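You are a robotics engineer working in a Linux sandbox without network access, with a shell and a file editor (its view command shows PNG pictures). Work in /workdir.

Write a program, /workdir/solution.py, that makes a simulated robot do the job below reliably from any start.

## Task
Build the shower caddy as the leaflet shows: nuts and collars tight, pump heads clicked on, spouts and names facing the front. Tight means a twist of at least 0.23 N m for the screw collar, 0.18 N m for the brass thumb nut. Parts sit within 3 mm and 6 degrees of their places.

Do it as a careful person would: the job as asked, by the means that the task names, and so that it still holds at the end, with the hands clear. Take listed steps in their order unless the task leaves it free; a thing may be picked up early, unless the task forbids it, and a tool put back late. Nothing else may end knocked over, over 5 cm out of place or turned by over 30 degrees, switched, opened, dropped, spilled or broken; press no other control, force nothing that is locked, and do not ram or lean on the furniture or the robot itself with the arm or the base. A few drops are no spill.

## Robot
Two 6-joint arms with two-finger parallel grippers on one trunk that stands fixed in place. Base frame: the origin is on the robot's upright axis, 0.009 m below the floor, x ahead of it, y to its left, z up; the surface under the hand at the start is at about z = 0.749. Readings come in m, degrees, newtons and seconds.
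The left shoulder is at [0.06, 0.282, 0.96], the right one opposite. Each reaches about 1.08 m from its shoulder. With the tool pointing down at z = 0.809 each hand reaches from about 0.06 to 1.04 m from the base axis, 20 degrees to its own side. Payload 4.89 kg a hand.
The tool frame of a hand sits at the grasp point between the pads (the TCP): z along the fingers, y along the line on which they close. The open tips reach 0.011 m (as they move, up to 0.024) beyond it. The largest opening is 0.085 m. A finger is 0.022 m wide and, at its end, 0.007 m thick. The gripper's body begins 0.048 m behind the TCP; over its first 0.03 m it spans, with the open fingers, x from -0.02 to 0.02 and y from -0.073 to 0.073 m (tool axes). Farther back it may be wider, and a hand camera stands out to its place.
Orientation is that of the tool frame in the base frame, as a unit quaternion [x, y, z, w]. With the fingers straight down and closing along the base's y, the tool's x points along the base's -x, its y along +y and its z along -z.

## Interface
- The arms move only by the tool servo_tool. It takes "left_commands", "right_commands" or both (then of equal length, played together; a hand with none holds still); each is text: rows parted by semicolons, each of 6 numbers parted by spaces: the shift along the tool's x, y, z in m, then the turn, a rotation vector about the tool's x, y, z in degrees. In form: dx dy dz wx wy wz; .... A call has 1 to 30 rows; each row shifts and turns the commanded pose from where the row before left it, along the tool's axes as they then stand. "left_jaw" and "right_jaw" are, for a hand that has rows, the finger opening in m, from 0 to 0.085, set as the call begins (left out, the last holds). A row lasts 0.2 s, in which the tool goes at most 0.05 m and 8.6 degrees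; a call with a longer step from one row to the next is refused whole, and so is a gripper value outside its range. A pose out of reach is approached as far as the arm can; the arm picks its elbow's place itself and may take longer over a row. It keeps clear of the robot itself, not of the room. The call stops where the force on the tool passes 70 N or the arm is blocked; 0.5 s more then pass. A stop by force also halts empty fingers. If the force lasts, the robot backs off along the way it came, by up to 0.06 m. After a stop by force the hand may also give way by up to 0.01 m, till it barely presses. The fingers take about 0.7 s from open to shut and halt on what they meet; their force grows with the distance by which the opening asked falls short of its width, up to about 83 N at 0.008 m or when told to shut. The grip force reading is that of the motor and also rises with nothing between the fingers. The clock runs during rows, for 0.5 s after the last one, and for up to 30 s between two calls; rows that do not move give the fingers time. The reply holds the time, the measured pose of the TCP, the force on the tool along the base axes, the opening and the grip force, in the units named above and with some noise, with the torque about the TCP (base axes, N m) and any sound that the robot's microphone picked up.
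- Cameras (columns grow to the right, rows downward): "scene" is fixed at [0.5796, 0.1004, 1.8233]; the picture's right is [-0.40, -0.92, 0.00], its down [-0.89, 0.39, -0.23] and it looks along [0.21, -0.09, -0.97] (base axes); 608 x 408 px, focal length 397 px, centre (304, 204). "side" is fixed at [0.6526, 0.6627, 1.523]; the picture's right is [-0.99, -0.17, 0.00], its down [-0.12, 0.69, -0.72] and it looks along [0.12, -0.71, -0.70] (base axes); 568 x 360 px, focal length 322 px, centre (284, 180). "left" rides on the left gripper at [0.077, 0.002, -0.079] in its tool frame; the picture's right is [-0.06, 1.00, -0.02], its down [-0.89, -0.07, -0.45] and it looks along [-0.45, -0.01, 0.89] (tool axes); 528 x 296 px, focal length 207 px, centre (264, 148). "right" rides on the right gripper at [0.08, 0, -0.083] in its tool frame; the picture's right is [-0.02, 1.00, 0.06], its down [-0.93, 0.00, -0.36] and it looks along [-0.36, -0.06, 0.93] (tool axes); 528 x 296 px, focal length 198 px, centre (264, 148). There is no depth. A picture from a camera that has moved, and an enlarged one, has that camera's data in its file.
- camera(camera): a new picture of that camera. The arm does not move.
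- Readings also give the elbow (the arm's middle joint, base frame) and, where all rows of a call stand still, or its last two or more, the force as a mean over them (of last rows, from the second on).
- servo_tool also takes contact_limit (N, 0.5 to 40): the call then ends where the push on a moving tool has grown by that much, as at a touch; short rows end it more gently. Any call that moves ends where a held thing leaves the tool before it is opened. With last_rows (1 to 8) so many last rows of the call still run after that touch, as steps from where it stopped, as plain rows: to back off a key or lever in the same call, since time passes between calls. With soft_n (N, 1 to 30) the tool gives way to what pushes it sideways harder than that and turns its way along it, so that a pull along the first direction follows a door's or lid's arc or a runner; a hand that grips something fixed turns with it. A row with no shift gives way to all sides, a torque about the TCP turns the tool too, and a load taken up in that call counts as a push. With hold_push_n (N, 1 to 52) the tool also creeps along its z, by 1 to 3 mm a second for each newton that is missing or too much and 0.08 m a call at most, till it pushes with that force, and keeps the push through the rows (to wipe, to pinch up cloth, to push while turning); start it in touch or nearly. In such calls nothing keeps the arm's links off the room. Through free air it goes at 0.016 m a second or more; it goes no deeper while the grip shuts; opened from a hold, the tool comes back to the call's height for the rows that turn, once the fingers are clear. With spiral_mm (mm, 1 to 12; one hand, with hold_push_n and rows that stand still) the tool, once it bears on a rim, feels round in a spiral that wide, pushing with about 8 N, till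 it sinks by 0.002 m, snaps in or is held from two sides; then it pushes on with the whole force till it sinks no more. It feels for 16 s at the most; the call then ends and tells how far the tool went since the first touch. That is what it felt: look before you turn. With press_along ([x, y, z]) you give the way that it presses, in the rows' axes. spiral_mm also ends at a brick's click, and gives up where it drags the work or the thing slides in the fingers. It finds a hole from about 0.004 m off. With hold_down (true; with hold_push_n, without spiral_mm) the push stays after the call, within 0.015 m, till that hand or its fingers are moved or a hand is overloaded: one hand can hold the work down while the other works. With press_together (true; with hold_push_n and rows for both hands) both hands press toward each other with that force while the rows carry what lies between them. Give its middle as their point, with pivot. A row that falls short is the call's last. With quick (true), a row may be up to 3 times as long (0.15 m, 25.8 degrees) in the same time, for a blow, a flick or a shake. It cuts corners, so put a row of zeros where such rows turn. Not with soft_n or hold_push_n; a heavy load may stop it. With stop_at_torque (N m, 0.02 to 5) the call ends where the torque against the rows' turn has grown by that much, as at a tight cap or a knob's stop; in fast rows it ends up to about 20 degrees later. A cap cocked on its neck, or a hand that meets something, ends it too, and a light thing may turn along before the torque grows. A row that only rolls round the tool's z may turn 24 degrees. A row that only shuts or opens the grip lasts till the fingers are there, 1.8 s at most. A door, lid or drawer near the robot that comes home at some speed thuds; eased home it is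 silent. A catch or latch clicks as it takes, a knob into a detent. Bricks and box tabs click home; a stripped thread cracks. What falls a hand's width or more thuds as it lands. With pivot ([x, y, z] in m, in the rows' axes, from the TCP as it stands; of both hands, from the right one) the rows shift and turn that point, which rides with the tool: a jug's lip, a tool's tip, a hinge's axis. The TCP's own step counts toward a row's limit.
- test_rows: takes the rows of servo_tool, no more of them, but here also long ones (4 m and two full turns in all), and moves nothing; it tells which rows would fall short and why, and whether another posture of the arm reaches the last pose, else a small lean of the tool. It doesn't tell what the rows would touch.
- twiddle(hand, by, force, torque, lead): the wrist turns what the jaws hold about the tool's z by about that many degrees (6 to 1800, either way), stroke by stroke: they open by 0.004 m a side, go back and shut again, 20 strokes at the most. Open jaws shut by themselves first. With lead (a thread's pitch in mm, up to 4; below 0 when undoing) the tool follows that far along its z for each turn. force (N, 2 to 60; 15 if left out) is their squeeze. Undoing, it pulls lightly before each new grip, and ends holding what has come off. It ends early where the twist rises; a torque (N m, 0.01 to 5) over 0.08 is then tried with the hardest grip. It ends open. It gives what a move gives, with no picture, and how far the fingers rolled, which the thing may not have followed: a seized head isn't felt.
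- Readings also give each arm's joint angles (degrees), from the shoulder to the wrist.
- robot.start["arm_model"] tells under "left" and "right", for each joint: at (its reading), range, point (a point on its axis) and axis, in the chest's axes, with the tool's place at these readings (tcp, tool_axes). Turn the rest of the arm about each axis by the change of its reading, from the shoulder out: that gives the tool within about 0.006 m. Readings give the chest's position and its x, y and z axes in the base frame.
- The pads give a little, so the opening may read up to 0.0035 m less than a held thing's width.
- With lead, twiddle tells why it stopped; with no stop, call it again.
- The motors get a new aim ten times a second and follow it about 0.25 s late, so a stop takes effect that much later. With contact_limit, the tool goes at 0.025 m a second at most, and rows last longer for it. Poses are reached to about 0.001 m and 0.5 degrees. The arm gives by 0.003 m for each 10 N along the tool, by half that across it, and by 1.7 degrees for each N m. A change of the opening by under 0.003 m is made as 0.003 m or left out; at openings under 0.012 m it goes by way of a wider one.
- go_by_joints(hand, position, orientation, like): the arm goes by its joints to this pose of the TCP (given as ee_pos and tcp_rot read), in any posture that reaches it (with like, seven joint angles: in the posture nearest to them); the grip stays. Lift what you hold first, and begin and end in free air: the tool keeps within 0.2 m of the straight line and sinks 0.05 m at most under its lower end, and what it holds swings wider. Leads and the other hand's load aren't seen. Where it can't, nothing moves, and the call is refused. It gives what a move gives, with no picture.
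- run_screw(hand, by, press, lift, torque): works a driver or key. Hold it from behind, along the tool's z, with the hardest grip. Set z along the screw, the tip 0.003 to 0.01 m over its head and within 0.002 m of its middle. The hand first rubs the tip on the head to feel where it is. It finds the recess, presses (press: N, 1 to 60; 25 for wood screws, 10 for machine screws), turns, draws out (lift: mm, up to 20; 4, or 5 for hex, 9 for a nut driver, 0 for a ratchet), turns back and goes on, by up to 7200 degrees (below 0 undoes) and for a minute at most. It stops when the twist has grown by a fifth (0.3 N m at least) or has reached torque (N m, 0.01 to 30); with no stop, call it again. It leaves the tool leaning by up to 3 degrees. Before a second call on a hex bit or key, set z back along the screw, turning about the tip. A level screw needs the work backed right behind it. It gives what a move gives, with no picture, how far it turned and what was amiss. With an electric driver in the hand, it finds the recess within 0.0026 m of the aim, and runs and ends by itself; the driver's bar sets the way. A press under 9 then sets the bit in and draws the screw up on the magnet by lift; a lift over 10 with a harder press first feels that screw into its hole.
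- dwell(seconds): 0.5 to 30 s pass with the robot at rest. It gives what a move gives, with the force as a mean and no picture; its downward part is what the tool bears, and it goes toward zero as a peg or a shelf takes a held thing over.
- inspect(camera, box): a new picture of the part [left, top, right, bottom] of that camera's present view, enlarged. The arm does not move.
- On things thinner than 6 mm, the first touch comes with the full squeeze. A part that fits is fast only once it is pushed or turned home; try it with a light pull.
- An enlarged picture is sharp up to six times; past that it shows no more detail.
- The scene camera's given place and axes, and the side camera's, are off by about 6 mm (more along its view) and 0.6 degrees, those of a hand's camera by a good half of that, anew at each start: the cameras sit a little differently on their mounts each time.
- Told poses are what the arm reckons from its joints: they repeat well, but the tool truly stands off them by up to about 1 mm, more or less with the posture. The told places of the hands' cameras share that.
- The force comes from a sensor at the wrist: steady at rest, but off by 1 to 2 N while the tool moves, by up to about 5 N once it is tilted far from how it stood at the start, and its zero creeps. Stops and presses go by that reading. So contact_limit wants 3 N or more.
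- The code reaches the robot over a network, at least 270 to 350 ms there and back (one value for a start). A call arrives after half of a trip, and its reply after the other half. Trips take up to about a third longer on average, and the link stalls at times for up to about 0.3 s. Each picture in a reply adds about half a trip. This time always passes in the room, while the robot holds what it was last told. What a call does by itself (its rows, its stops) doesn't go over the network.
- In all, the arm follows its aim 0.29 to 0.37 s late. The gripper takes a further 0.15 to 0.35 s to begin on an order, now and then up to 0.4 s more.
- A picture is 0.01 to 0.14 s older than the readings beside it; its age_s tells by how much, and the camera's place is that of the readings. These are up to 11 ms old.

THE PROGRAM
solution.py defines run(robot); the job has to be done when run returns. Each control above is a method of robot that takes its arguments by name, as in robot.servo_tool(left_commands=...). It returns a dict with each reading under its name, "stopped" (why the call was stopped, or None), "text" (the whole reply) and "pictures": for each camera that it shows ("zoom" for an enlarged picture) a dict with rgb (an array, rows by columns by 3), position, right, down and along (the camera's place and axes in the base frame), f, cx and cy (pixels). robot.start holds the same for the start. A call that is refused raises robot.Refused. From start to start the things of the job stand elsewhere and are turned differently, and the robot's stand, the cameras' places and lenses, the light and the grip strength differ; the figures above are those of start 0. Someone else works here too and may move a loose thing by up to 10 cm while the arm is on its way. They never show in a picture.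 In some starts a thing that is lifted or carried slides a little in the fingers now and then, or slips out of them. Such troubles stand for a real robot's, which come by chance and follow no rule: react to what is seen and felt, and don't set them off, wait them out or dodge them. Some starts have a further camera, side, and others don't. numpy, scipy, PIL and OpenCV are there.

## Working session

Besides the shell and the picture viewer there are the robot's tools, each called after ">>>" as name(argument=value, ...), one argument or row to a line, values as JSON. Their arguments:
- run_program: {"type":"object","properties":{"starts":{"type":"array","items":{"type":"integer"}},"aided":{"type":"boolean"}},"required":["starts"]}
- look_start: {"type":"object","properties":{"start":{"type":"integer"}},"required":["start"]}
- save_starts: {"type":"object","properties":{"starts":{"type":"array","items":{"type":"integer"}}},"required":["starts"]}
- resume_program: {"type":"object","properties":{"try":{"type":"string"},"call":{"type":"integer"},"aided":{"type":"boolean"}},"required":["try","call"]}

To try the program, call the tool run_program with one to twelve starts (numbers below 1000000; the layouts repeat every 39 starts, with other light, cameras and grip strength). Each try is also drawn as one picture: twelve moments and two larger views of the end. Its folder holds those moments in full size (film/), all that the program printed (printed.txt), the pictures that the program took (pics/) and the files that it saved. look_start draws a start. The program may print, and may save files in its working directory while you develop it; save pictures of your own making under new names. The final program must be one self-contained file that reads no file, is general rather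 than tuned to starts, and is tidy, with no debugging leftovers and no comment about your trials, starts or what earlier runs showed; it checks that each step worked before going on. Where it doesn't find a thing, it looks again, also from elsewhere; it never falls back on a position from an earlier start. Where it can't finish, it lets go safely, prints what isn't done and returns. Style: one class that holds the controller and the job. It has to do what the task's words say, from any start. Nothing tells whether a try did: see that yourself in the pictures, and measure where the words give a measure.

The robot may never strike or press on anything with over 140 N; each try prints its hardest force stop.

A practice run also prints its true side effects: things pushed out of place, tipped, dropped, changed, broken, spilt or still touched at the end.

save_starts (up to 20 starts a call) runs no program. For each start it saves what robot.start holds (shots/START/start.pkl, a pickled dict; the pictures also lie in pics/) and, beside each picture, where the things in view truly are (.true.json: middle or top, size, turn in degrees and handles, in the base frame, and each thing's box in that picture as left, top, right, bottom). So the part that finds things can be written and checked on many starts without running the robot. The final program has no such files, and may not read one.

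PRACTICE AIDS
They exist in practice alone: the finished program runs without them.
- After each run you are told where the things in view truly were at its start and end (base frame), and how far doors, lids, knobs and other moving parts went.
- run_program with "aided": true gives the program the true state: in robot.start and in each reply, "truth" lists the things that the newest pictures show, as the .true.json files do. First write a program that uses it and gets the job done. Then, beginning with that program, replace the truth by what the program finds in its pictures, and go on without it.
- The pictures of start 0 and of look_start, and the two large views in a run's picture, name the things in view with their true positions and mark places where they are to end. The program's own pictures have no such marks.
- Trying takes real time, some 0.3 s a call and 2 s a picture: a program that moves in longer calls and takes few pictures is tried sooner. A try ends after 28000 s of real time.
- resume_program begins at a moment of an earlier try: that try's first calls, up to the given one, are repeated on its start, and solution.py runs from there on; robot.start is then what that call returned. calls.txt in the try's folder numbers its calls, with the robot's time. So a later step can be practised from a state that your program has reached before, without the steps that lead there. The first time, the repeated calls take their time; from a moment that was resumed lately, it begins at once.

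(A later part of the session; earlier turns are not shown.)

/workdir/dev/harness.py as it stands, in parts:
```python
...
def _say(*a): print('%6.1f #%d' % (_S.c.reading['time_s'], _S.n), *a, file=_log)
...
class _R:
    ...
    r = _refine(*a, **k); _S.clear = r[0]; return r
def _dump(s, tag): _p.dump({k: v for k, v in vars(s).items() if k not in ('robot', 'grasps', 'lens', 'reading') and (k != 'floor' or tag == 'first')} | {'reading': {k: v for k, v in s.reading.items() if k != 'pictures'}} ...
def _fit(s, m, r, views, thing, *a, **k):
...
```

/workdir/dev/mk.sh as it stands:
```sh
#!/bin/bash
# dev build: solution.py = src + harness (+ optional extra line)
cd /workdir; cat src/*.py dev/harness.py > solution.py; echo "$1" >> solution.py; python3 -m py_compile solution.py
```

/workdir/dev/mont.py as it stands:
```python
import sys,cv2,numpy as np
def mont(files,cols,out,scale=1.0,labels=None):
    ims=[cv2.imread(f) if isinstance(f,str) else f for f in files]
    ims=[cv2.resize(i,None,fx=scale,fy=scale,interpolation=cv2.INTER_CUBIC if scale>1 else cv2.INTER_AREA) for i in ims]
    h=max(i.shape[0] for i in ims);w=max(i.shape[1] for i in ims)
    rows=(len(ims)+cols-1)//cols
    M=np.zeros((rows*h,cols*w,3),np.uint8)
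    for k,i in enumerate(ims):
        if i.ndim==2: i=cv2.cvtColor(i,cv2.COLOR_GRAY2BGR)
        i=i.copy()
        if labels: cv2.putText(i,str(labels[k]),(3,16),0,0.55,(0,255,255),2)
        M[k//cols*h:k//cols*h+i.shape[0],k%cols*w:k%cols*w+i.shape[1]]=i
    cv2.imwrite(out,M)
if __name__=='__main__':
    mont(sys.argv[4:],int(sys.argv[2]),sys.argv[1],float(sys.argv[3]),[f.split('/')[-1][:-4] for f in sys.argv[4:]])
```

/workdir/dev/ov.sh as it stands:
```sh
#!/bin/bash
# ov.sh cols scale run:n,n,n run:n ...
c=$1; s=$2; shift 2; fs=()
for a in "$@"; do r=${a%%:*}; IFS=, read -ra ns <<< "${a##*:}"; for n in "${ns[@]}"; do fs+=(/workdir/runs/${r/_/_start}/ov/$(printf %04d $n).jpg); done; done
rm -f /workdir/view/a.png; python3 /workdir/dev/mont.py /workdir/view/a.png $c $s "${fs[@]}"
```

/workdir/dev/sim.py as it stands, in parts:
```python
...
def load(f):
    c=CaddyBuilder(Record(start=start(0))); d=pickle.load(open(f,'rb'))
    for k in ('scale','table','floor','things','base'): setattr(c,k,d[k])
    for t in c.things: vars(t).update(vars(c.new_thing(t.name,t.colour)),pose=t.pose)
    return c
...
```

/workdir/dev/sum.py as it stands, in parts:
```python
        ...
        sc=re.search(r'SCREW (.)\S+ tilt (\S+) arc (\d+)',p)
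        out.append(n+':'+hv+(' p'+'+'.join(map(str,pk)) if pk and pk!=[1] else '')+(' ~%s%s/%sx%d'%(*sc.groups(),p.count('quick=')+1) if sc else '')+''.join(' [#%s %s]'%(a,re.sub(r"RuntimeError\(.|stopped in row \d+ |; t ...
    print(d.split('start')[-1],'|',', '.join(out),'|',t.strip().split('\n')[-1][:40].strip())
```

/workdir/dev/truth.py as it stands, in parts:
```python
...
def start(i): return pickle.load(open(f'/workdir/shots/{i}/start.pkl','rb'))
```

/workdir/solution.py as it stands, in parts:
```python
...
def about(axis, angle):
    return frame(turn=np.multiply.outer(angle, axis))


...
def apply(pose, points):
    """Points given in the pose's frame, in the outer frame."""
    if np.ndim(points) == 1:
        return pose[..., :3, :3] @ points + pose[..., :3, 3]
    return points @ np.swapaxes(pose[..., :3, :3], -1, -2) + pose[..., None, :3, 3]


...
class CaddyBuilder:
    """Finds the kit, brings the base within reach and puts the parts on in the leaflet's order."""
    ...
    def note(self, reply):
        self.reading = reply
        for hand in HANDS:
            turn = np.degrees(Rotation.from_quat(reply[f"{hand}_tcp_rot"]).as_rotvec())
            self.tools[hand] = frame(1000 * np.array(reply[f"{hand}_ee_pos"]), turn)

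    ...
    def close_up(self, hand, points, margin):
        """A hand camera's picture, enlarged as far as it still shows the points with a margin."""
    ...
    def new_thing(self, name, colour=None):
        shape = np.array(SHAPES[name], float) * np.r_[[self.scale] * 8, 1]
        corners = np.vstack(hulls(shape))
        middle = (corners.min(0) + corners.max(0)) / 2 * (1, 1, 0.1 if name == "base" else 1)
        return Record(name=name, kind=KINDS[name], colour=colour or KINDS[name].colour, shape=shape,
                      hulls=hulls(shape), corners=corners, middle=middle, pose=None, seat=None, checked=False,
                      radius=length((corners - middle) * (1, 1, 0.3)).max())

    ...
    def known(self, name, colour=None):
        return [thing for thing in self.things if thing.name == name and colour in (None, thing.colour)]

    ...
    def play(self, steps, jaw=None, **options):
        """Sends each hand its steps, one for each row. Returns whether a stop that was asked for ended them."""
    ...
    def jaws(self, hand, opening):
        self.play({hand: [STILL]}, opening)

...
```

```bash
cd /workdir && sed -n '/STEP nut/,$p' runs/016_start2/log.txt | cut -c1-190 | sed 's/stopped in row/ST/; s/(left hand): the force.*//; s/(right hand): the force.*//' | grep -v "   \. . 2 \[" | head -64 | grep -v "conta=4"; echo;  sed -n '/SCREW/,$p' runs/016_start7/log.txt | cut -c1-150 | sed 's/stopped in row/ST/' | head -64 | grep -v quick
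```

```text
 196.8 #122 == STEP nut None [-126.   28.  118.] real 229 cpu 28
 196.8 #122 HOVER nut brass [ 677.3 -168.2  734. ] h-0.3 t0.0 left tilt 0 closing 60 170 at [0.  0.  9.6] cost 0
 201.7 #123   . l 15 left_=0.0379 [ 707.6 -116.5  799. ] F [ 0.5 -0.5  0.2] T 0.07 0.08 0.0 gap 38.2 0 e52 s0
 203.9 #125   . l 4 [ 677.4 -168.5  800. ] F [ 0.2  0.5 -0.8] T -0.03 0.05 -0.03 gap 38.2 0 e48 s5
 203.9 #126 fit nut brass 0.80 [ 677.1 -168.2  734.1] h-0.6 t0.0 moved [-0.2  0.   0.1] [-0.  -0.  -0.3] [126, 124]
 206.2 #127   . l 4 [ 677.4 -168.3  780. ] F [-0.3  0.2  0.7] T -0.02 -0.02 0.01 gap 38.2 0 e48 s4
 208.3 #128   . l 6 conta=6 [ 676.9 -168.   760.6] F [0.1 0.6 0.4] T -0.06 0.0 0.0 gap 38.2 0 e50 s4
 208.3 #128 feel False [-0.2  0.2  0.6]
 210.2 #129   . l 1 left_=0.0179 [ 676.8 -168.   760.7] F [0.  0.2 0.7] T 0.0 -0.02 0.0 gap 24.1 71 e50 s4
 214.6 #130   . l 17 [853.5 196.9 895.8] F [-0.2  0.1 -0.3] T -0.02 -0.01 0.01 gap 23.8 70 e51 s5
 216.8 #132   . l 4 [854.  136.8 895.2] F [-0.5  0.1 -0.2] T -0.02 -0.07 -0.01 gap 23.8 71 e46 s9
 216.8 #133 grip nut 0.79 foot [-0.1  0.  -0.2] [-0.  -0.4 -0. ]
 216.8 #133 fit plate light 0.83 [872.3  16.1 833.9] h-81.6 t0.1 moved [ 0.  -0.8 -1.4] [-0.   0.  -0.3] [133, 131]
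 218.6 #134   . l 1 [854.1 136.4 887.1] F [-0.1  0.3 -0.1] T -0.04 -0.02 0.01 gap 23.8 71 e46 s9
 220.6 #135 feel True [-0.2  0.5  8.5]
 223.3 #137 feel True [-0.4  1.1  9.5]
 226.0 #139 feel True [-0.   1.  10.5]
 228.9 #141 feel True [-0.   0.8 10.6]
 231.9 #143 feel True [-0.4  0.9  9.4]
 234.6 #145 feel True [-0.4  0.9  9.7]
 237.4 #147 feel True [-0.3  0.8 10.2]
 240.6 #149 feel True [-0.3  1.2  8.9]
 243.3 #151 feel True [-0.2  1.1  9.5]
 246.0 #153 feel True [-0.6  1.1 10.4]
 247.4 #154 SEEK False [-0.2  0.3 11.4] [ 0.2 -0.1 -0. ]
 249.7 #155   . l 7 [856.6 195.1 893.3] F [ 0.1 -0.8 -0.1] T 0.11 0.01 -0.01 gap 23.8 71 e50 s5
 251.9 #157   . l 4 [854.  135.8 893.9] F [-0.1  0.2 -0.2] T -0.03 -0.01 0.01 gap 23.8 71 e45 s9
 251.9 #158 grip nut 0.81 foot [ 0.1 -0.1 -0.1] [-0. -0. -0.]
 251.9 #158 fit plate light 0.80 [872.5  16.3 835.2] h-81.6 t0.1 moved [0.1 0.2 1.3] [0. 0. 0.] [158, 156]
 253.7 #159   . l 1 [854.1 136.8 888. ] F [-0.4  0.1  0.4] T 0.0 -0.04 0.04 gap 23.8 70 e46 s9
 255.3 #160 feel True [-0.4  0.4 11.6]
 258.1 #162 feel True [ 0.1 -0.1 12.8]
 261.1 #164 feel True [-0.2 -0.3 12.2]
 264.7 #166 feel True [-0.3  0.6  4.4]
 267.3 #168 feel True [-0.4  0.6  6.7]
 270.0 #170 feel True [-0.3  1.   7.7]
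 272.6 #172 feel True [-0.2  1.2  9. ]
 275.5 #174 feel True [-0.4  0.9  8. ]
 278.3 #176 feel True [0.  1.4 9.8]
 281.0 #178 feel True [-0.5  1.1 10.7]
 282.3 #179 SEEK False [ 0.4 -0.7 11.9] [ 0.3 -0.2  0.2]
 284.6 #180   . l 7 [855.9 195.5 893.7] F [-0.3  0.3 -0.3] T -0.04 -0.02 0.0 gap 23.8 71 e51 s5
 286.8 #182   . l 4 [855.  136.8 894.9] F [0.  0.  0.1] T 0.02 0.02 0.01 gap 23.8 70 e44 s9
 286.8 #183 grip nut 0.82 foot [ 0.1 -0.  -0.1] [-0.   0.1  0. ]

 371.1 #215 SCREW left tilt 0 arc 300
 376.7 #216   . l 20 left_=0.0317 [875.8  62.6 910.3] F [-0.5  0.6  0.2] T -0.07 -0.07 -0.01 gap 32.4 0 e21 s172
 378.9 #218   . l 4 [900.2 118.8 911.5] F [-0.4 -0.5  0.5] T 0.09 -0.02 0.0 gap 32.4 0 e19 s168
 378.9 #219 fit nut brass 0.82 [901.4 117.8 855. ] h-93.7 t0.0 moved [ 0.8 -0.3 -0. ] [ 0.   0.  -0.5] [219, 217]
 380.9 #220   . l 3 [901.5 118.1 893.5] F [-0.8  0.3  0.4] T -0.04 -0.1 -0.01 gap 32.4 0 e20 s168
 382.6 #221   . l 4 conta=8 [901.2 117.7 880.4] F [-0.7 -0.1  0.1] T 0.03 -0.08 0.0 gap 32.4 0 e23 s168
 382.6 #221 feel False [-0.2 -0.1 -0.5]
 387.0 #222   . l 16 stop_=0.12 left_=0.0202 [902.1 117.8 879.5] F [2.  0.5 4.1] T 0.1 -0.01 0.02 gap 23.2 17 e23 s-132
 396.4 #224   . l 16 stop_=0.12 left_=0.0202 [901.8 117.7 877.9] F [-1.2  0.8  4. ] T -0.02 -0.01 0.02 gap 23.2 18 e24 s-132
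 405.4 #226   . l 16 stop_=0.12 left_=0.0202 [901.3 117.6 876.7] F [-0.9  1.   4. ] T 0.02 0.02 0.03 gap 23.2 19 e23 s-132
 415.6 #228   . l 16 stop_=0.12 left_=0.0202 [900.8 117.4 875.8] F [-3.1 -1.   5.2] T -0.02 -0.03 0.0 gap 23.2 18 e24 s-132
 425.0 #230   . l 16 stop_=0.12 left_=0.0202 [900.6 117.9 875.4] F [ 1.  -2.7  4.5] T 0.0 0.15 0.01 gap 23.2 19 e25 s-132
 434.2 #232   . l 16 stop_=0.12 left_=0.0202 [901.6 119.1 874.2] F [2.5 1.9 4.7] T -0.03 0.14 0.0 gap 23.2 18 e25 s-132
 443.6 #234   . l 16 stop_=0.12 left_=0.0202 [902.9 118.5 873.3] F [0.5 3.2 4.1] T 0.03 0.04 0.0 gap 23.2 18 e23 s-132
 453.4 #236   . l 16 stop_=0.12 left_=0.0202 [902.1 118.5 872.7] F [-1.7  2.7  5.8] T -0.01 -0.03 0.01 gap 23.2 18 e24 s-132
 462.6 #238   . l 16 stop_=0.12 left_=0.0202 [902.6 119.6 871.9] F [0.6 0.7 0.8] T -0.09 -0.05 -0.14 gap 22.8 18 e24 s-51 ST 14 (left hand
 464.1 #239   . l 1 left_=0 [902.3 119.5 871.9] F [-1.6  0.4  0.9] T -0.26 -0.02 -0.01 gap 22.8 47 e24 s-51
 465.7 #240   . l 25 stop_=0.17 [902.3 119.5 871.9] F [-1.9 -0.4  1. ] T 0.14 -0.1 -0.2 gap 22.8 48 e24 s-56 ST 3 (left hand): the torque 
 469.1 #241   . l 7 stop_=0.5 [902.8 119.1 871.7] F [-2.8 -0.7  1.3] T 0.16 -0.14 0.0 gap 22.8 47 e24 s-70
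 475.2 #243   . l 16 stop_=0.12 left_=0.0202 [901.  117.5 873.5] F [-0.3 -0.2  0.7] T 0.03 -0.1 -0.02 gap 23.2 19 e24 s167 ST 4 (left hand
 476.5 #244   . l 1 left_=0 [900.9 117.4 873.5] F [0.4 1.1 0.7] T -0.2 -0.07 0.1 gap 23.2 48 e24 s167
 477.6 #245   . l 25 stop_=0.17 [901.1 117.3 873.5] F [-1.  -0.1  0.2] T 0.03 -0.09 -0.29 gap 23.2 48 e24 s166 ST 2 (left hand): the torqu
 479.9 #246   . l 7 stop_=0.7 [901.1 117.1 873.4] F [ 1.5  0.4 -0.1] T 0.13 -0.02 0.2 gap 23.2 47 e24 s152
 483.9 #248   . l 16 stop_=0.12 left_=0.0202 [901.8 117.4 873.3] F [-0.6  0.1  0.4] T -0.07 0.03 -0.19 gap 23.2 17 e24 s166 ST 4 (left han
 485.4 #249   . l 1 left_=0 [901.8 117.5 873.3] F [0.3 0.3 0.2] T 0.39 -0.08 -0.04 gap 23.2 48 e24 s166
 486.5 #250   . l 25 stop_=0.17 [901.8 117.4 873.3] F [0.3 1.4 0.5] T -0.33 0.04 -0.16 gap 23.2 48 e24 s166 ST 2 (left hand): the torque g
 489.6 #251   . l 7 stop_=0.43 [902.  117.2 873.2] F [-1.2 -1.2 -0.1] T 0.09 -0.09 0.15 gap 22.8 47 e24 s151
 493.5 #253   . l 16 stop_=0.12 left_=0.0202 [901.4 117.6 873.3] F [ 0.2 -1.  -0.3] T 0.04 0.02 -0.17 gap 23.2 18 e24 s167 ST 4 (left hand
 495.1 #254   . l 1 left_=0 [901.4 117.6 873.3] F [0.4 0.8 0.2] T 0.25 -0.02 0.0 gap 23.2 47 e24 s167
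 496.3 #255   . l 25 stop_=0.17 [901.4 117.6 873.2] F [-1.8 -0.9  1.4] T 0.05 -0.06 -0.2 gap 23.2 47 e24 s166 ST 3 (left hand): the torque
 499.8 #256   . l 7 stop_=0.51 [901.6 117.8 873.2] F [-1.  -0.2  0.3] T 0.07 -0.21 0.25 gap 22.8 47 e24 s152
 503.8 #258   . l 16 stop_=0.12 left_=0.0202 [901.6 117.3 873. ] F [0.3 0.1 0.3] T -0.04 0.06 -0.18 gap 23.6 19 e24 s165 ST 4 (left hand):
 505.3 #259   . l 1 left_=0 [901.6 117.3 873. ] F [-0.3 -0.8  0.7] T -0.24 0.04 -0.03 gap 23.6 48 e24 s165
 506.5 #260   . l 25 stop_=0.17 [901.6 117.2 873. ] F [-1.3 -0.1  0.5] T -0.21 0.18 -0.25 gap 23.6 47 e24 s164 ST 3 (left hand): the torqu
 510.0 #261   . l 7 stop_=0.53 [901.8 117.1 872.9] F [-0.2  0.1  0.5] T -0.05 0.01 0.27 gap 23.6 47 e24 s150
 513.8 #263   . l 16 stop_=0.12 left_=0.0202 [901.4 117.6 873. ] F [-0.3  0.5  0.6] T -0.04 -0.02 -0.11 gap 23.6 19 e24 s166 ST 4 (left ha
 515.3 #264   . l 1 left_=0 [901.3 117.5 873. ] F [0.5 0.3 0.8] T 0.31 -0.31 0.08 gap 23.6 47 e24 s166
 516.4 #265   . l 25 stop_=0.17 [901.3 117.5 873. ] F [-0.1  0.   0.3] T 0.06 -0.06 -0.2 gap 23.2 48 e24 s165 ST 2 (left hand): the torque
 519.5 #266   . l 7 stop_=0.59 [901.1 117.4 873. ] F [-1.8 -0.5  1. ] T 0.08 0.06 0.08 gap 23.2 47 e24 s151
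 524.1 #268   . l 16 stop_=0.12 left_=0.0202 [902.2 117.4 872.8] F [-0.3  0.2  0.7] T -0.06 -0.02 -0.22 gap 23.6 19 e24 s165 ST 4 (left ha
 525.4 #269   . l 1 left_=0 [902.2 117.6 872.8] F [0.2 1.3 0.7] T -0.38 0.06 -0.06 gap 23.6 48 e24 s166
 526.5 #270   . l 25 stop_=0.17 [902.2 117.4 872.8] F [0.4 0.2 0.3] T -0.07 0.05 -0.2 gap 23.6 47 e24 s165 ST 2 (left hand): the torque gr
 530.0 #271   . l 7 stop_=0.45 [902.3 117.1 872.8] F [-1.1  0.4  0.8] T 0.11 0.05 0.09 gap 22.8 46 e24 s150
 534.0 #273   . l 16 stop_=0.12 left_=0.0202 [900.6 117.8 873.4] F [-1.3  0.   0.5] T 0.02 -0.13 -0.21 gap 23.6 20 e25 s164 ST 4 (left han
 535.5 #274   . l 1 left_=0 [900.5 117.8 873.4] F [-0.9  1.3  0.2] T 0.02 -0.32 0.02 gap 23.6 47 e25 s165
 536.7 #275   . l 25 stop_=0.17 [900.5 117.8 873.4] F [-2.   1.3  0.8] T 0.21 -0.24 -0.25 gap 23.6 48 e25 s164 ST 2 (left hand): the torqu
 539.0 #276   . l 7 stop_=0.58 [900.2 117.2 872.9] F [-1.3 -0.3  0.6] T 0.12 -0.25 0.15 gap 23.6 48 e25 s150
 543.0 #278   . l 16 stop_=0.12 left_=0.0202 [901.3 117.8 873. ] F [-2.1 -0.7 -0.7] T -0.03 -0.18 -0.06 gap 23.2 21 e24 s164 ST 4 (left ha
```

```bash
cd /workdir && f(){ cut -c1-160 | sed 's/stopped in row/ST/; s/(left hand).*//; s/(right hand).*//; s/   \. / /'; }; sed -n '/HOVER base/,/STEP/p' runs/016_start7/log.txt | f | sed -n 7,11p; for k in 1 2 4; do echo == $k; grep -A3 -B1 "\(left_\|right\)=0 " runs/016_start$k/log.txt | f | grep -v "^--" | head -$((k==4?58:12)); done
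```

```text
  59.8 #38 feel False [-0.2 -0.   0.3]
  61.5 #39 l 1 left_=0 [934.4  63.5 774.4] F [-1.4  1.6  1.9] T -0.26 0.26 -0.06 gap 20.0 50 e37 s-5
  64.0 #40 l 8 [892.7  31.8 773.6] F [1.3 2.4 1.3] T -0.19 -0.64 0.05 gap 20.0 50 e46 s12
  65.7 #41 l 1 left_=0.029 [892.6  31.7 773.5] F [-1.1  0.9 -0.1] T -0.11 -0.14 -0.01 gap 29.6 0 e46 s12
  67.2 #42 l 3 [892.5  31.9 802.4] F [-0.2  1.1 -0.8] T -0.15 -0.04 -0.04 gap 29.6 0 e45 s12
== 1
 317.2 #158 l 16 stop_=0.12 left_=0.0212 [856.9 102.1 867.9] F [-1.3  2.6  2.3] T 0.05 0.2 -0.19 gap 24.4 30 e42 s34 ST 10 
 319.0 #159 l 1 left_=0 [856.8 102.2 867.9] F [ 0.7 -2.6 -0.1] T 0.33 -0.3 -0.14 gap 24.4 87 e42 s35
 320.3 #160 l 25 stop_=0.17 [856.9 102.4 867.9] F [-1.3  4.6  1.1] T -0.73 0.19 -0.19 gap 24.4 87 e42 s34 ST 3 
 324.3 #161 l 7 stop_=0.36 [857.4 102.1 868. ] F [-2.6  5.3  3. ] T -1.06 -0.21 -0.26 gap 23.9 87 e42 s19
 327.5 #162 l 9 quick=1 left_=0.0327 [856.8 102.  869.7] F [-0.4 -0.1  0.4] T 0.01 -0.05 -0.01 gap 32.3 0 e42 s164
 329.2 #163 l 16 stop_=0.12 left_=0.0212 [857.  102.5 869.7] F [-0.9  0.9  1. ] T -0.15 0.14 -0.39 gap 23.9 33 e42 s162 ST 4 
 330.7 #164 l 1 left_=0 [856.9 102.3 869.6] F [-0.1 -3.9  0. ] T 0.6 -0.23 -0.29 gap 23.9 87 e42 s163
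 332.7 #165 l 25 stop_=0.17 [856.4 102.5 869.5] F [-2.1  2.6  3.2] T -1.12 0.81 -0.29 gap 23.9 87 e42 s153 ST 6 
 334.1 #166 l 7 stop_=0.31 [856.1 102.8 869.4] F [-2.8  2.6  4.3] T -1.13 0.68 -0.26 gap 23.9 87 e43 s152 ST 3 
 336.1 #167 l 1 left_=0.0329 [856.4 102.5 869.4] F [ 0.6 -0.3 -0.1] T 0.05 0.1 -0.01 gap 32.3 0 e42 s153
== 2
 368.7 #209 l 16 stop_=0.12 left_=0.0204 [856.4 135.7 865.9] F [-2.2 -0.2  1. ] T 0.11 -0.12 -0.18 gap 24.1 36 e47 s141 ST 5 
 370.2 #210 l 1 left_=0 [856.3 135.7 865.9] F [-1.5 -0.6  1.5] T -0.49 0.46 0.04 gap 24.1 82 e47 s141
 371.4 #211 l 25 stop_=0.17 [856.  135.7 865.8] F [-5.8 -3.5  1.3] T 0.36 -0.16 -0.19 gap 24.1 81 e47 s140 ST 3 
 375.4 #212 l 7 stop_=0.54 [855.7 135.5 865.8] F [-2.2 -1.1  1.3] T -0.42 0.78 0.3 gap 24.1 81 e47 s126
 377.7 #213 l 5 quick=1 left_=0.0319 [856.5 136.8 867.9] F [ 0.3  0.4 -0.3] T -0.04 0.06 -0.01 gap 32.4 0 e47 s167
 379.5 #214 l 16 stop_=0.12 left_=0.0204 [856.2 136.9 867.5] F [-1.   0.7 -0.1] T 0.03 0.02 -0.3 gap 23.0 31 e47 s166 ST 4 
 381.1 #215 l 1 left_=0 [856.2 136.8 867.5] F [-1.1  1.3  0.1] T -0.57 0.39 0.18 gap 23.0 81 e47 s167
 382.3 #216 l 25 stop_=0.17 [856.1 136.9 867.2] F [-3.  -0.5  0.9] T -0.5 0.04 -0.29 gap 23.0 80 e47 s166 ST 3 
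 386.1 #217 l 7 stop_=0.78 [855.9 136.6 866.8] F [ 1.3  0.  -0.8] T -0.62 0.5 0.11 gap 23.0 80 e46 s153 ST 7 
 387.6 #218 l 1 left_=0.032 [855.9 136.6 866.8] F [-0.7  0.5 -0.4] T -0.05 -0.07 0.02 gap 31.7 0 e46 s153
 572.4 #310 r 16 stop_=0.12 right=0.0204 [ 891.3 -104.   866.6] F [-1.4 -0.6  0.3] T -0.13 0.04 -0.26 gap 23.0 28 e27 s-72 ST 9 
 574.1 #311 r 1 right=0 [ 890.8 -104.3  866.6] F [-4.8 -1.8  2.1] T 0.01 -0.39 -0.09 gap 23.0 82 e27 s-72
== 4
 442.7 #238 l 16 stop_=0.12 left_=0.0215 [870.2  46.8 874. ] F [ 2.6  0.2 -0.5] T -0.07 0.01 0.04 gap 24.1 14 e25 s149 ST 5 
 444.1 #239 l 1 left_=0 [870.2  46.9 874.1] F [ 1.3 -0.4 -0.7] T 0.09 0.08 0.02 gap 24.1 53 e25 s151
 447.2 #240 l 25 stop_=0.17 [869.9  46.8 874. ] F [ 1.3 -0.3 -0.1] T 0.31 -0.18 -0.14 gap 24.1 52 e26 s130 ST 10 
 451.1 #241 l 7 stop_=0.47 [869.7  46.7 873.7] F [-1.9 -0.7  1.7] T 0.07 -0.06 0.35 gap 24.1 53 e25 s116
 453.4 #242 l 5 quick=1 left_=0.033 [870.   47.2 875. ] F [ 0.9  0.1 -0.2] T -0.02 0.12 0.0 gap 32.8 0 e25 s161
 455.3 #243 l 16 stop_=0.12 left_=0.0215 [869.9  47.2 874.2] F [ 0.9  0.4 -0.2] T -0.01 0.04 -0.18 gap 24.9 20 e26 s160 ST 4 
 457.0 #244 l 1 left_=0 [869.9  47.2 874.2] F [0.1 1.3 0.2] T -0.28 0.38 0.09 gap 24.9 52 e26 s161
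 458.2 #245 l 25 stop_=0.17 [869.9  47.2 874.1] F [ 1.5 -0.5  0.4] T 0.26 0.03 -0.37 gap 24.9 52 e26 s160 ST 2 
 460.9 #246 l 7 stop_=0.77 [869.9  47.  873.7] F [ 0.3 -0.3  0.3] T 0.0 0.11 0.29 gap 24.4 49 e26 s146
 463.1 #247 l 4 quick=1 left_=0.033 [870.   47.  874.2] F [ 1.1 -0.1 -0.4] T 0.03 0.14 0.02 gap 33.1 0 e26 s162
 465.0 #248 l 16 stop_=0.12 left_=0.0215 [869.4  47.6 873.8] F [ 1.1  0.3 -0.3] T -0.03 0.17 -0.15 gap 24.9 20 e25 s159 ST 4 
 466.6 #249 l 1 left_=0 [869.4  47.5 873.8] F [ 3.  -0.6 -0.2] T 0.33 -0.08 0.0 gap 24.9 52 e25 s160
 467.7 #250 l 25 stop_=0.17 [869.4  47.5 873.8] F [ 0.5 -0.5  0. ] T 0.17 0.04 -0.43 gap 24.9 52 e25 s159 ST 2 
 470.5 #251 l 7 stop_=0.74 [869.3  47.7 873.5] F [0.7 0.2 0.1] T -0.08 0.14 0.3 gap 24.9 50 e25 s146
 472.6 #252 l 4 quick=1 left_=0.033 [870.   47.1 874.5] F [ 0.6  0.1 -0.1] T -0.01 0.08 0.02 gap 33.1 0 e26 s162
 474.5 #253 l 16 stop_=0.12 left_=0.0215 [870.   47.2 874. ] F [ 0.6 -0.3 -0.4] T 0.07 0.08 -0.1 gap 24.9 18 e26 s161 ST 4 
 476.0 #254 l 1 left_=0 [870.   47.2 874. ] F [0.9 1.  0.2] T -0.05 0.3 0.14 gap 24.9 52 e26 s161
 477.2 #255 l 25 stop_=0.17 [870.2  47.1 874. ] F [1.1 0.  0.6] T 0.06 0.17 -0.29 gap 24.9 52 e26 s160 ST 2 
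 480.3 #256 l 7 stop_=0.74 [870.1  47.  873.7] F [ 0.5 -0.8  0.2] T 0.2 -0.07 0.44 gap 24.9 52 e25 s147
 482.5 #257 l 4 quick=1 left_=0.033 [869.4  47.7 874.7] F [ 0.8 -0.4 -0.4] T 0.06 0.11 0.01 gap 33.6 0 e26 s161
 484.4 #258 l 16 stop_=0.12 left_=0.0215 [869.3  47.9 874. ] F [ 1.1 -0.9  0. ] T 0.14 0.13 -0.03 gap 24.4 19 e26 s158 ST 4 
 486.0 #259 l 1 left_=0 [869.2  47.9 874. ] F [ 1.3  0.7 -0.6] T 0.0 0.3 0.08 gap 24.4 52 e26 s159
 487.1 #260 l 25 stop_=0.17 [869.3  47.9 874. ] F [ 0.9 -0.3 -0.5] T 0.17 0.16 -0.34 gap 24.4 52 e26 s159 ST 2 
 488.6 #261 l 7 stop_=0.73 [869.3  47.9 873.8] F [ 0.5  0.3 -0.7] T -0.04 0.06 -0.3 gap 24.4 52 e26 s156 ST 4 
 490.2 #262 l 1 left_=0.0334 [869.3  47.9 873.8] F [ 0.7  0.1 -0.4] T -0.02 0.09 0.0 gap 33.1 0 e26 s157
 709.8 #374 r 16 stop_=0.12 right=0.0215 [ 896.5 -204.3  874.5] F [-0.3 -1.   1.1] T 0.12 -0.06 -0.07 gap 24.9 15 e40 s-160 ST 4 
 711.2 #375 r 1 right=0 [ 896.5 -204.3  874.5] F [ 0.  -0.6  1.3] T 0.38 -0.03 -0.05 gap 24.9 52 e40 s-160
 713.2 #376 r 25 stop_=0.17 [ 896.5 -204.4  874.4] F [-1.  -0.5  1.4] T -0.13 0.02 -0.13 gap 24.9 52 e40 s-154 ST 4 
 717.2 #377 r 7 stop_=0.39 [ 896.4 -204.4  874.4] F [-1.7 -1.  -0.3] T 0.39 -0.26 0.22 gap 24.4 51 e40 s-140
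 719.3 #378 r 4 quick=1 right=0.033 [ 896.3 -204.6  875.2] F [-0.7 -0.9  0.5] T 0.15 -0.08 -0.02 gap 33.1 0 e40 s-160
 721.2 #379 r 16 stop_=0.12 right=0.0215 [ 896.4 -204.6  874.8] F [ 0.4 -0.8  0. ] T 0.13 -0.01 -0.04 gap 24.4 16 e40 s-157 ST 4 
 722.5 #380 r 1 right=0 [ 896.4 -204.6  874.8] F [ 0.2  0.8 -0.1] T -0.43 -0.11 -0.03 gap 24.4 53 e40 s-158
 724.4 #381 r 25 stop_=0.17 [ 896.4 -204.6  874.7] F [-1.2  0.3  0.6] T 0.39 -0.21 -0.07 gap 24.4 52 e40 s-152 ST 3 
 727.9 #382 r 7 stop_=0.35 [ 896.3 -204.6  874.6] F [-0.4  0.2 -0.7] T 0.09 -0.16 0.33 gap 24.4 52 e40 s-138
 730.1 #383 r 4 quick=1 right=0.033 [ 896.2 -204.5  874.6] F [-0.1 -1.2  0.7] T 0.19 -0.03 0.02 gap 33.1 0 e40 s-159
 732.0 #384 r 16 stop_=0.12 right=0.0215 [ 896.1 -204.4  874.6] F [-0.9 -1.2  0.9] T 0.21 -0.11 -0.17 gap 24.9 20 e40 s-156 ST 4 
 733.5 #385 r 1 right=0 [ 896.1 -204.4  874.6] F [-2.1 -0.7  0.5] T 0.51 -0.19 -0.01 gap 24.9 52 e40 s-158
 734.7 #386 r 25 stop_=0.17 [ 896.  -204.5  874.6] F [-0.8  0.   0.8] T 0.03 -0.08 -0.29 gap 24.9 52 e39 s-158 ST 2 
 737.9 #387 r 7 stop_=0.59 [ 895.9 -204.5  874.5] F [-0.5 -0.1  0.2] T 0.08 -0.09 -0.34 gap 24.9 52 e39 s-145 ST 7 
 739.5 #388 r 1 right=0.0339 [ 895.9 -204.5  874.5] F [-0.6 -0.3 -0.4] T 0.05 -0.09 -0.01 gap 34.5 0 e39 s-146
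 953.7 #485 r 19 stop_=0.21 right=0.0277 [872.4 -14.4 883.9] F [-0.3 -0.5  1. ] T 0.19 -0.09 -0.11 gap 31.9 20 e46 s-32 ST 9 
 955.5 #486 r 1 right=0 [872.3 -14.3 884. ] F [-0.3 -0.8  0.4] T 0.15 -0.02 -0.03 gap 31.9 52 e46 s-32
 957.0 #487 r 25 stop_=0.17 [872. -14. 884.] F [-0.2 -1.1  0.6] T 0.15 -0.06 -0.01 gap 31.9 52 e46 s-27 ST 4 
 958.3 #488 r 7 stop_=0.36 [871.9 -14.  884. ] F [-0.6 -0.9 -0.1] T 0.14 -0.06 -0.01 gap 31.9 53 e47 s-26 ST 3 
 959.9 #489 r 1 right=0.0409 [871.6 -13.5 884. ] F [-0.3 -1.1  0.3] T 0.18 -0.03 -0.01 gap 40.9 0 e47 s-26
1039.8 #524 r 16 stop_=0.12 right=0.0277 [883.5 -78.3 884. ] F [-1.2 -0.7  2. ] T 0.11 -0.02 -0.07 gap 31.3 16 e25 s-156 ST 4 
1041.1 #525 r 1 right=0 [883.5 -78.4 884.1] F [ 0.  -0.3  0.5] T 0.05 0.02 -0.02 gap 31.3 52 e25 s-156
1042.9 #526 r 25 stop_=0.17 [883.5 -78.4 884.1] F [-0.5 -0.8  1.1] T 0.17 -0.06 -0.02 gap 31.3 52 e25 s-149 ST 5 
1044.6 #527 r 7 stop_=0.36 [883.6 -78.5 884.1] F [-1.5 -1.3  0.5] T 0.2 -0.22 -0.01 gap 31.3 53 e25 s-144 ST 4 
1046.1 #528 r 1 right=0.0403 [883.6 -78.5 884. ] F [-1.6 -1.4  0.6] T 0.19 -0.22 -0.02 gap 40.3 0 e25 s-144
1126.9 #562 r 16 stop_=0.12 right=0.0277 [ 892.1 -148.4  883.8] F [-0.4 -0.1  0.4] T 0.11 -0.05 -0.24 gap 31.3 18 e33 s-158 ST 4 
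1128.4 #563 r 1 right=0 [ 892.1 -148.4  883.8] F [ 0.5 -1.3  0.3] T 0.2 0.08 -0.05 gap 31.3 52 e33 s-160
1130.0 #564 r 25 stop_=0.17 [ 892.1 -148.4  883.8] F [-0.1 -1.3  0.7] T 0.19 0.0 0.0 gap 31.3 52 e33 s-156 ST 4 
1131.5 #565 r 7 stop_=0.36 [ 892.1 -148.5  883.8] F [ 0.  -1.7  0.4] T 0.25 0.02 -0.03 gap 31.3 52 e33 s-153 ST 4 
1133.0 #566 r 1 right=0.0403 [ 892.1 -148.4  883.8] F [ 0.  -1.8  0.2] T 0.27 0.02 -0.03 gap 40.3 0 e33 s-153
1165.7 #586 fit head dark 0.54 [875.2  -9.6 901.2] h-84.1 t0.1 moved [-0.2 -0.2  2.1] [ 0.  -0.  -0.1] [584, 586]
1169.1 #587 r 7 right=0 [877.1  -8.5 956.4] F [-0.4 -1.5 -0.1] T 0.24 -0.05 0.04 gap 0.0 41 e46 s3
1171.3 #588 r 6 conta=4 [877.6  -9.5 945.9] F [ 0.3 -1.3  0.5] T 0.19 0.05 0.05 gap 0.0 45 e46 s3 ST 6 
```

```bash
cd /workdir && cat > dev/lg.sh <<'EOF'
#!/bin/bash
# lg.sh 016_4 from to : log lines of these calls
awk -v a=$2 -v b=$3 '{n=substr($2,2)+0} n>=a && n<=b' /workdir/runs/${1/_/_start}/log.txt | sed 's/^ *[0-9.]* //; s/stopped in row/ST/; s/(\(left\|right\) hand): the \(force on the tool changed\|torque grew\).*//; s/   \. / /; s/  */ /g; s/\[ /[/g' | cut -c1-${4:-170}
EOF
chmod +x dev/lg.sh; dev/lg.sh 016_4 572 651 | grep -v "left_=0.085"; dev/ov.sh 3 0.67 016_4:579,584,586 016_1:181,183 016_7:85
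```

```text
#572 fit head dark 0.60 [671.7 266.9 735.3] h-65.7 t0.0 moved [0.7 0.2 0.1] [0. -0. 0.3] [572, 570]
#573 r 4 [668.1 263.9 785.8] F [-0.2 -1.5 1. ] T 0.2 -0.01 0.02 gap 37.1 0 e48 s-4
#574 r 6 conta=6 [668.4 263.4 765.8] F [0.3 -1.1 0.6] T 0.14 0.05 0.03 gap 37.1 0 e48 s-4
#574 feel False [0.2 -0.1 0.2]
#575 r 1 right=0.0181 [668.4 263.5 766. ] F [0.1 -1.1 0.9] T 0.16 0.02 0.02 gap 24.1 22 e48 s-4
#576 r 18 [898. -64.2 942. ] F [-0.3 -1.5 0.4] T 0.24 -0.03 0.03 gap 24.1 21 e41 s-12
#578 r 4 [870.6 -9.5 943.2] F [-0.2 -0.9 0.1] T 0.15 -0.02 0.0 gap 24.1 22 e42 s-8
#579 grip head 0.48 foot [0.1 0.1 0.2] [-0.1 -0. -0.3]
#579 fit pump light 0.69 [875.5 -9.2 761.7] h-84.0 t0.1 moved [0.4 -1.1 0.3] [0. -0. 0.1] [579, 577]
#580 r 1 [871.1 -11.8 936.2] F [0.3 -0.9 -0.2] T 0.16 0.05 0.0 gap 24.1 22 e42 s-8
#581 r 4 conta=4 [871.2 -11.5 931.3] F [0.7 -1.1 1.3] T 0.14 0.07 0.04 gap 24.1 21 e43 s-8 ST 4 
#581 feel True [-0.1 -0.1 2.4]
#581 SEEK True [-0.1 -0.1 1.4] [0.1 0.3 0.1]
#582 r 1 right=0.0331 [871.1 -11.5 931.2] F [0.3 -0.9 0.3] T 0.11 0.07 0.03 gap 33.1 0 e43 s-8
#583 r 3 [871.5 -11.6 970.8] F [0.5 -1.7 0.1] T 0.26 0.07 0.04 gap 33.1 0 e38 s-8
#585 r 4 [897.1 -65.9 970.7] F [0.5 -1.4 0.4] T 0.2 0.11 0.05 gap 33.1 0 e38 s-12
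#586 fit head dark 0.54 [875.2 -9.6 901.2] h-84.1 t0.1 moved [-0.2 -0.2 2.1] [0. -0. -0.1] [584, 586]
#587 r 7 right=0 [877.1 -8.5 956.4] F [-0.4 -1.5 -0.1] T 0.24 -0.05 0.04 gap 0.0 41 e46 s3
#588 r 6 conta=4 [877.6 -9.5 945.9] F [0.3 -1.3 0.5] T 0.19 0.05 0.05 gap 0.0 45 e46 s3 ST 6 
#588 feel True [0.2 -0.7 4.6]
#589 r 5 [879.3 -8.4 941.6] F [3.4 -1.4 20.3] T 0.27 0.04 0.08 gap 0.0 45 e47 s2
#590 r 2 [880.2 -8.2 940.2] F [4. -0.8 27.4] T 0.28 0.0 0.05 gap 0.0 45 e48 s2
#591 r 2 [880.3 -8. 939.3] F [5.7 -0.5 35.1] T 0.21 0.03 0.06 gap 0.0 44 e48 s2
#592 r 2 [880.7 -8.2 938.4] F [7.1 0.8 42.2] T 0.17 -0.03 0.03 gap 0.0 45 e49 s2
#593 r 2 [880.6 -8. 937.9] F [7. 0.1 50.2] T 0.24 -0.06 0.09 gap 0.0 45 e49 s2
#594 r 1 [880.6 -8. 937.5] F [7.2 -0.2 55.5] T 0.21 -0.06 0.09 gap 0.0 45 e49 s2
#595 r 1 [880.6 -8.2 937.2] F [7.4 0.4 59.6] T 0.27 -0.02 0.09 gap 0.0 45 e50 s2
#596 r 7 [880.1 -8. 969.8] F [-0.4 -1.2 0.2] T 0.19 -0.03 0.02 gap 0.0 42 e43 s2
#596 !!! click_on RuntimeError('the head does not click on')
#597 r 1 right=0.009 [880.1 -8. 970.3] F [0.1 -1.5 0.3] T 0.22 0.03 0.04 gap 9.9 0 e43 s2
#598 r 3 [880.1 -7.8 1000.3] F [-0.4 -1.5 0.1] T 0.23 -0.04 0.03 gap 9.9 0 e40 s2
#612 LOOK s=1.0062 z=735.4 missing [] []
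#612 == STEP head None [-70. 28. 162.] real 1529 cpu 43
#613 r 26 right=0 [877. -8.7 956.5] F [0.8 -1.4 -0.5] T 0.22 0.11 0.05 gap 0.0 42 e46 s2
#614 r 6 conta=4 [877.6 -8.9 943.4] F [0.4 -1.3 1.7] T 0.19 0.11 0.07 gap 0.0 42 e46 s2 ST 6 
#614 feel True [0.2 -0.1 2.1]
#615 r 5 [877.9 -8.9 941.4] F [-1. -1.8 24.9] T 0.2 0.07 0.05 gap 0.0 45 e48 s2
#616 r 2 [878.1 -8.4 940.6] F [-1. -2. 33.4] T 0.15 0.12 0.07 gap 0.0 45 e48 s2
#617 r 2 [878.1 -8.7 940.1] F [-0.5 -1.3 40.6] T 0.11 0.11 0.04 gap 0.0 45 e48 s2
#618 r 2 [878.8 -8.4 939.1] F [-0.6 -1.4 48.4] T 0.11 0.12 0.05 gap 0.0 45 e48 s2
#619 r 1 [876.6 -9. 933.3] F [-5.5 -3.2 44.8] T -0.01 0.35 0.01 gap 0.0 45 e49 s2 heard: snap
#620 r 6 [877.9 -8.7 969.1] F [0.3 -1.6 -0.7] T 0.25 0.01 0.03 gap 0.0 43 e44 s2
#622 r 4 [894.7 -66.4 968.9] F [0.8 -1. 0.4] T 0.15 0.16 0.03 gap 0.0 42 e48 s-2
#623 fit head dark 0.47 [874.8 -9.2 891.7] h-83.5 t0.1 moved [-0.6 -0.1 -0.8] [0. -0. 0.5] [621, 623]
#623 == STEP head None [0. 28. 162.] real 1570 cpu 43
#623 HOVER head dark [713.2 202.1 735.2] h-51.6 t0.0 right tilt -10 closing 190 190 at [0. 0. 12.1] cost 6
#624 r 19 right=0.0381 [667.5 240.2 804.1] F [0.3 -1.2 0.3] T 0.19 0.07 0.02 gap 38.0 0 e47 s-10
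#626 r 4 [711.1 200.1 805.2] F [0.2 -0.9 -0.2] T 0.12 0.05 0.0 gap 38.0 0 e46 s-14
#627 fit head dark 0.63 [714.1 202.1 735.3] h-52.6 t0.0 moved [0.7 0.2 0.1] [0. -0. -1.] [627, 625]
#628 r 4 [711.7 199.7 785.1] F [-0.2 -0.9 0.5] T 0.15 -0.01 0.0 gap 38.0 0 e47 s-13
#629 r 5 conta=6 [711.8 199.7 766. ] F [0.1 -0.9 0.9] T 0.15 0.05 -0.01 gap 38.0 0 e47 s-13
#629 feel False [-0.2 -0.1 0.9]
#630 r 1 right=0.0181 [711.8 199.7 766. ] F [-0.1 -0.8 0.7] T 0.14 0.02 -0.01 gap 23.5 22 e47 s-13
#631 r 18 [896.3 -138. 942.9] F [-0.6 -0.7 0.3] T 0.11 -0.05 -0.04 gap 23.5 22 e44 s-6
#633 r 4 [878.8 -79.4 943.6] F [0.1 -1.4 0.1] T 0.25 0.03 -0.02 gap 23.5 23 e41 s-2
#634 grip head 0.56 foot [-0.2 0. 0.1] [-0.3 -0.3 -1.8]
#634 fit pump light 0.63 [882.3 -79.1 762. ] h-84.1 t0.1 moved [-0.1 -0.6 -0.2] [-0. 0. -0.] [634, 632]
#635 r 1 [878.8 -79.4 936.8] F [0.1 -0.8 1.2] T 0.12 0.06 0.0 gap 23.5 23 e42 s-0
#636 r 4 conta=4 [879.2 -80.6 931.1] F [-0.3 -0.5 3.4] T 0.14 -0.05 -0.01 gap 23.5 22 e43 s-0
#636 feel False [0.2 -0.5 2. ]
#636 SEEK True [0.2 -0.5 1. ] [0.1 -0.2 -0.1]
#637 r 1 right=0.0325 [879.2 -80.8 929.1] F [0.1 -0.7 -0.3] T 0.13 0.03 0.0 gap 33.1 0 e42 s-0
#638 r 3 [878.9 -80.9 969.4] F [-0.3 -1.1 1. ] T 0.16 -0.02 -0.01 gap 33.1 0 e38 s-0
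#640 r 4 [893.6 -138.8 968.8] F [0.1 -1.4 1.1] T 0.2 0.06 0.0 gap 33.1 0 e40 s-4
#641 fit head dark 0.49 [882.6 -79.5 900.1] h-83.6 t0.0 moved [0.3 -0.4 0.8] [0. -0. 0.4] [639, 641]
#642 r 7 right=0 [886.4 -78.1 957.7] F [-0.1 -0.6 0.8] T 0.07 0.02 0.01 gap 0.0 43 e46 s-2
#643 r 6 conta=4 [887.1 -78.3 945.7] F [-0.4 -2. 1.8] T 0.28 0.02 0.05 gap 0.0 45 e47 s-2 ST 6 
#643 feel True [0.6 -0.2 4.4]
#644 r 5 [887.5 -77.9 940.9] F [1. -0.4 21.1] T 0.09 0.08 0.01 gap 0.0 45 e48 s-2
#645 r 2 [888.3 -77.8 939.8] F [2.1 0.2 29.2] T 0.1 0.07 0.0 gap 0.0 45 e48 s-2
#646 r 2 [888.2 -77.6 938.7] F [3.6 -0.3 36.5] T 0.15 0.09 -0.01 gap 0.0 45 e48 s-2
#647 r 2 [888.8 -77.7 938.4] F [4.8 0.1 43.7] T 0.11 0.24 0.0 gap 0.0 45 e49 s-2
#648 r 2 [889. -77.6 937.1] F [5.4 0.5 51.8] T 0.14 0.13 0.0 gap 0.0 45 e49 s-2
#649 r 1 [889.4 -77.5 936.7] F [5.3 0.6 56.3] T 0.12 0.15 0.0 gap 0.0 45 e49 s-2
#650 r 1 [889.1 -77.6 936.5] F [5.6 0.9 60.1] T 0.19 0.07 0.02 gap 0.0 45 e50 s-2
#651 r 7 [888.6 -77.7 970. ] F [-0.5 -1.1 0.7] T 0.18 -0.03 0.01 gap 0.0 43 e44 s-2
#651 !!! click_on RuntimeError('the head does not click on')[ WARN:0@0.014] global loadsave.cpp:275 findDecoder imread_('/workdir/runs/016_start7/ov/0085.jpg'): can't open/read file: check file path/integrity
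Traceback (most recent call last):
  File "/workdir/dev/mont.py", line 15, in <module>
    mont(sys.argv[4:],int(sys.argv[2]),sys.argv[1],float(sys.argv[3]),[f.split('/')[-1][:-4] for f in sys.argv[4:]])
    ~~~~^^^^^^^^^^^^^^^^^^^^^^^^^^^^^^^^^^^^^^^^^^^^^^^^^^^^^^^^^^^^^^^^^^^^^^^^^^^^^^^^^^^^^^^^^^^^^^^^^^^^^^^^^^^^
  File "/workdir/dev/mont.py", line 4, in mont
    ims=[cv2.resize(i,None,fx=scale,fy=scale,interpolation=cv2.INTER_CUBIC if scale>1 else cv2.INTER_AREA) for i in ims]
         ~~~~~~~~~~^^^^^^^^^^^^^^^^^^^^^^^^^^^^^^^^^^^^^^^^^^^^^^^^^^^^^^^^^^^^^^^^^^^^^^^^^^^^^^^^^^^^^^^
cv2.error: OpenCV(4.12.0) /io/opencv/modules/imgproc/src/resize.cpp:4208: error: (-215:Assertion failed) !ssize.empty() in function 'resize'
```

```bash
cd /workdir && dev/lg.sh 016_1 140 158 | grep -v quick; cat >> dev/harness.py <<'EOF'
def resumed(robot, run, tag):
    """builder with the pickled state of an earlier run"""
    d = '/workdir/runs/' + run.replace('_', '_start') + '/ov/'; r = _R(robot); now = robot.start
    r.start = _p.load(open('/workdir/shots/%d/start.pkl' % (int(run.split('_')[1]) % 39), 'rb')); c = _S.c = CaddyBuilder(r)
    c.floor = _p.load(open(d + 'first.pkl', 'rb'))['floor']; vars(c).update(_p.load(open(d + ('%04d' % tag if isinstance(tag, int) else tag) + '.pkl', 'rb'))); c.note(now); _S.k = 0
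    for t in c.things: vars(t).update({k: v for k, v in vars(c.new_thing(t.name, t.colour)).items() if k not in ('pose', 'seat', 'checked') or not hasattr(t, k)})
    _dump(c, 'first'); return c
EOF
sed -i "s/if k not in ('robot', 'grasps', 'lens', 'reading') and (k != 'floor' or tag == 'first')} | {/if k not in ('robot', 'grasps', 'lens', 'reading') and (k != 'floor' or tag == 'first')} | ({'lens': s.lens} if tag == 'first' else {}) | {/; s/c.floor = _p.load(open(d + 'first.pkl', 'rb'))\['floor'\];/vars(c).update(_p.load(open(d + 'first.pkl', 'rb')));/" dev/harness.py
cat > dev/x1.py <<'EOF'
def run(robot):
    c = resumed(robot, RUN, TAG); h = 'left'; nut = [t for t in c.known('nut') if t.seat][0]; w = 24.8 * c.scale
    def turn(a, n=2, **k): c.play({h: [about(Z, a / n)] * n}, **k)
    def pic(): c.close_up(h, apply(nut.pose, nut.corners), 22)
    def series(tag, a, n):
        out = []
        for i in range(n): turn(a); out.append(c.reading[h + '_wrist_torque'])
        _say('>>', tag, 'grip %.0f' % c.reading[h + '_gripper_force'], 'z', *[o[2] for o in out], '| x', *[o[0] for o in out])
    pic(); c.jaws(h, w - 3.5); turn(FREE, 12); series('soft', 6, 14); series('rest', 0, 3)
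    c.jaws(h, w + 8); pic(); c.jaws(h, w - MID); series('undo', -4, 8)
    c.jaws(h, w + 8); pic(); c.jaws(h, w - MID); series('mid', 4, 14); series('rest', 0, 3)
    c.jaws(h, w + 8); pic(); c.jaws(h, w - MID); series('undo', -4, 10)
    c.jaws(h, w + 8); pic()
    c.note(c.robot.twiddle(hand=h, by=180, torque=0.3, lead=1, force=20)); _say('>>', c.reading['text'].replace('\n', '|')[:60], [l for l in c.reading['text'].split('\n') if not l.startswith(('left_', 'right_', 'chest'))])
    pic(); c.jaws(h, w - MID); series('undo', -4, 8); c.jaws(h, w + 8); pic()
EOF
dev/mk.sh "RUN,TAG,FREE,MID='016_1',142,80,4.2"; cat dev/x1.py >> solution.py; ls runs/016_start1/ov | grep "014.*pkl"
```

```text
#140 l 25 left_=0.0327 [826.6 50.5 906. ] F [0.1 0.5 0.4] T -0.06 0.05 0.01 gap 34.0 0 e41 s168
#142 l 4 [856.6 103.1 904.7] F [-0.2 0.2 0.1] T -0.03 -0.02 0.0 gap 34.0 0 e39 s164
#143 fit nut brass 0.77 [856.5 101.9 849.2] h-79.3 t0.0 moved [0.7 -1. -0.3] [0. 0. -0.5] [143, 141]
#144 l 3 [856.7 102.2 886.7] F [0.1 0.3 0.2] T -0.04 0.03 0.0 gap 34.0 0 e40 s164
#145 l 3 conta=8 [856.6 101.9 875.7] F [-0.1 0.6 0.5] T -0.08 0.0 0.0 gap 34.0 0 e42 s164
#145 feel False [0.1 -0. 0.6]
#146 l 16 stop_=0.12 left_=0.0212 [856.9 102.6 874.5] F [-1.2 3.2 4.3] T -0.08 0.02 0.02 gap 24.4 34 e41 s-136
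#148 l 16 stop_=0.12 left_=0.0212 [857.6 102.6 872. ] F [-1.2 2.7 3.8] T -0.03 0.06 0.0 gap 24.4 31 e42 s-136
#150 l 16 stop_=0.12 left_=0.0212 [856.8 101.9 871.5] F [-5.2 3. 4. ] T 0.05 0.04 0.03 gap 24.4 32 e42 s-136
#152 l 16 stop_=0.12 left_=0.0212 [858.6 102.7 869.8] F [3.5 1.5 3.4] T 0.19 0.2 0.01 gap 24.4 33 e41 s-136
#154 l 16 stop_=0.12 left_=0.0212 [856.1 101.4 869.9] F [-4.4 3. 3.8] T 0.23 0.13 0.02 gap 24.4 32 e42 s-136
#156 l 16 stop_=0.12 left_=0.0212 [857.8 102.3 868.5] F [0.6 0. 3.8] T 0.03 0.06 0.02 gap 24.4 32 e42 s-136
#158 l 16 stop_=0.12 left_=0.0212 [856.9 102.1 867.9] F [-1.3 2.6 2.3] T 0.05 0.2 -0.19 gap 24.4 30 e42 s34 ST 10 
0141.pkl
0143.pkl
```

```bash
cd /workdir && dev/mk.sh "RUN,TAG,FREE,MID='016_1',143,80,4.2"; cat dev/x1.py >> solution.py
```

```text
(no output)
```

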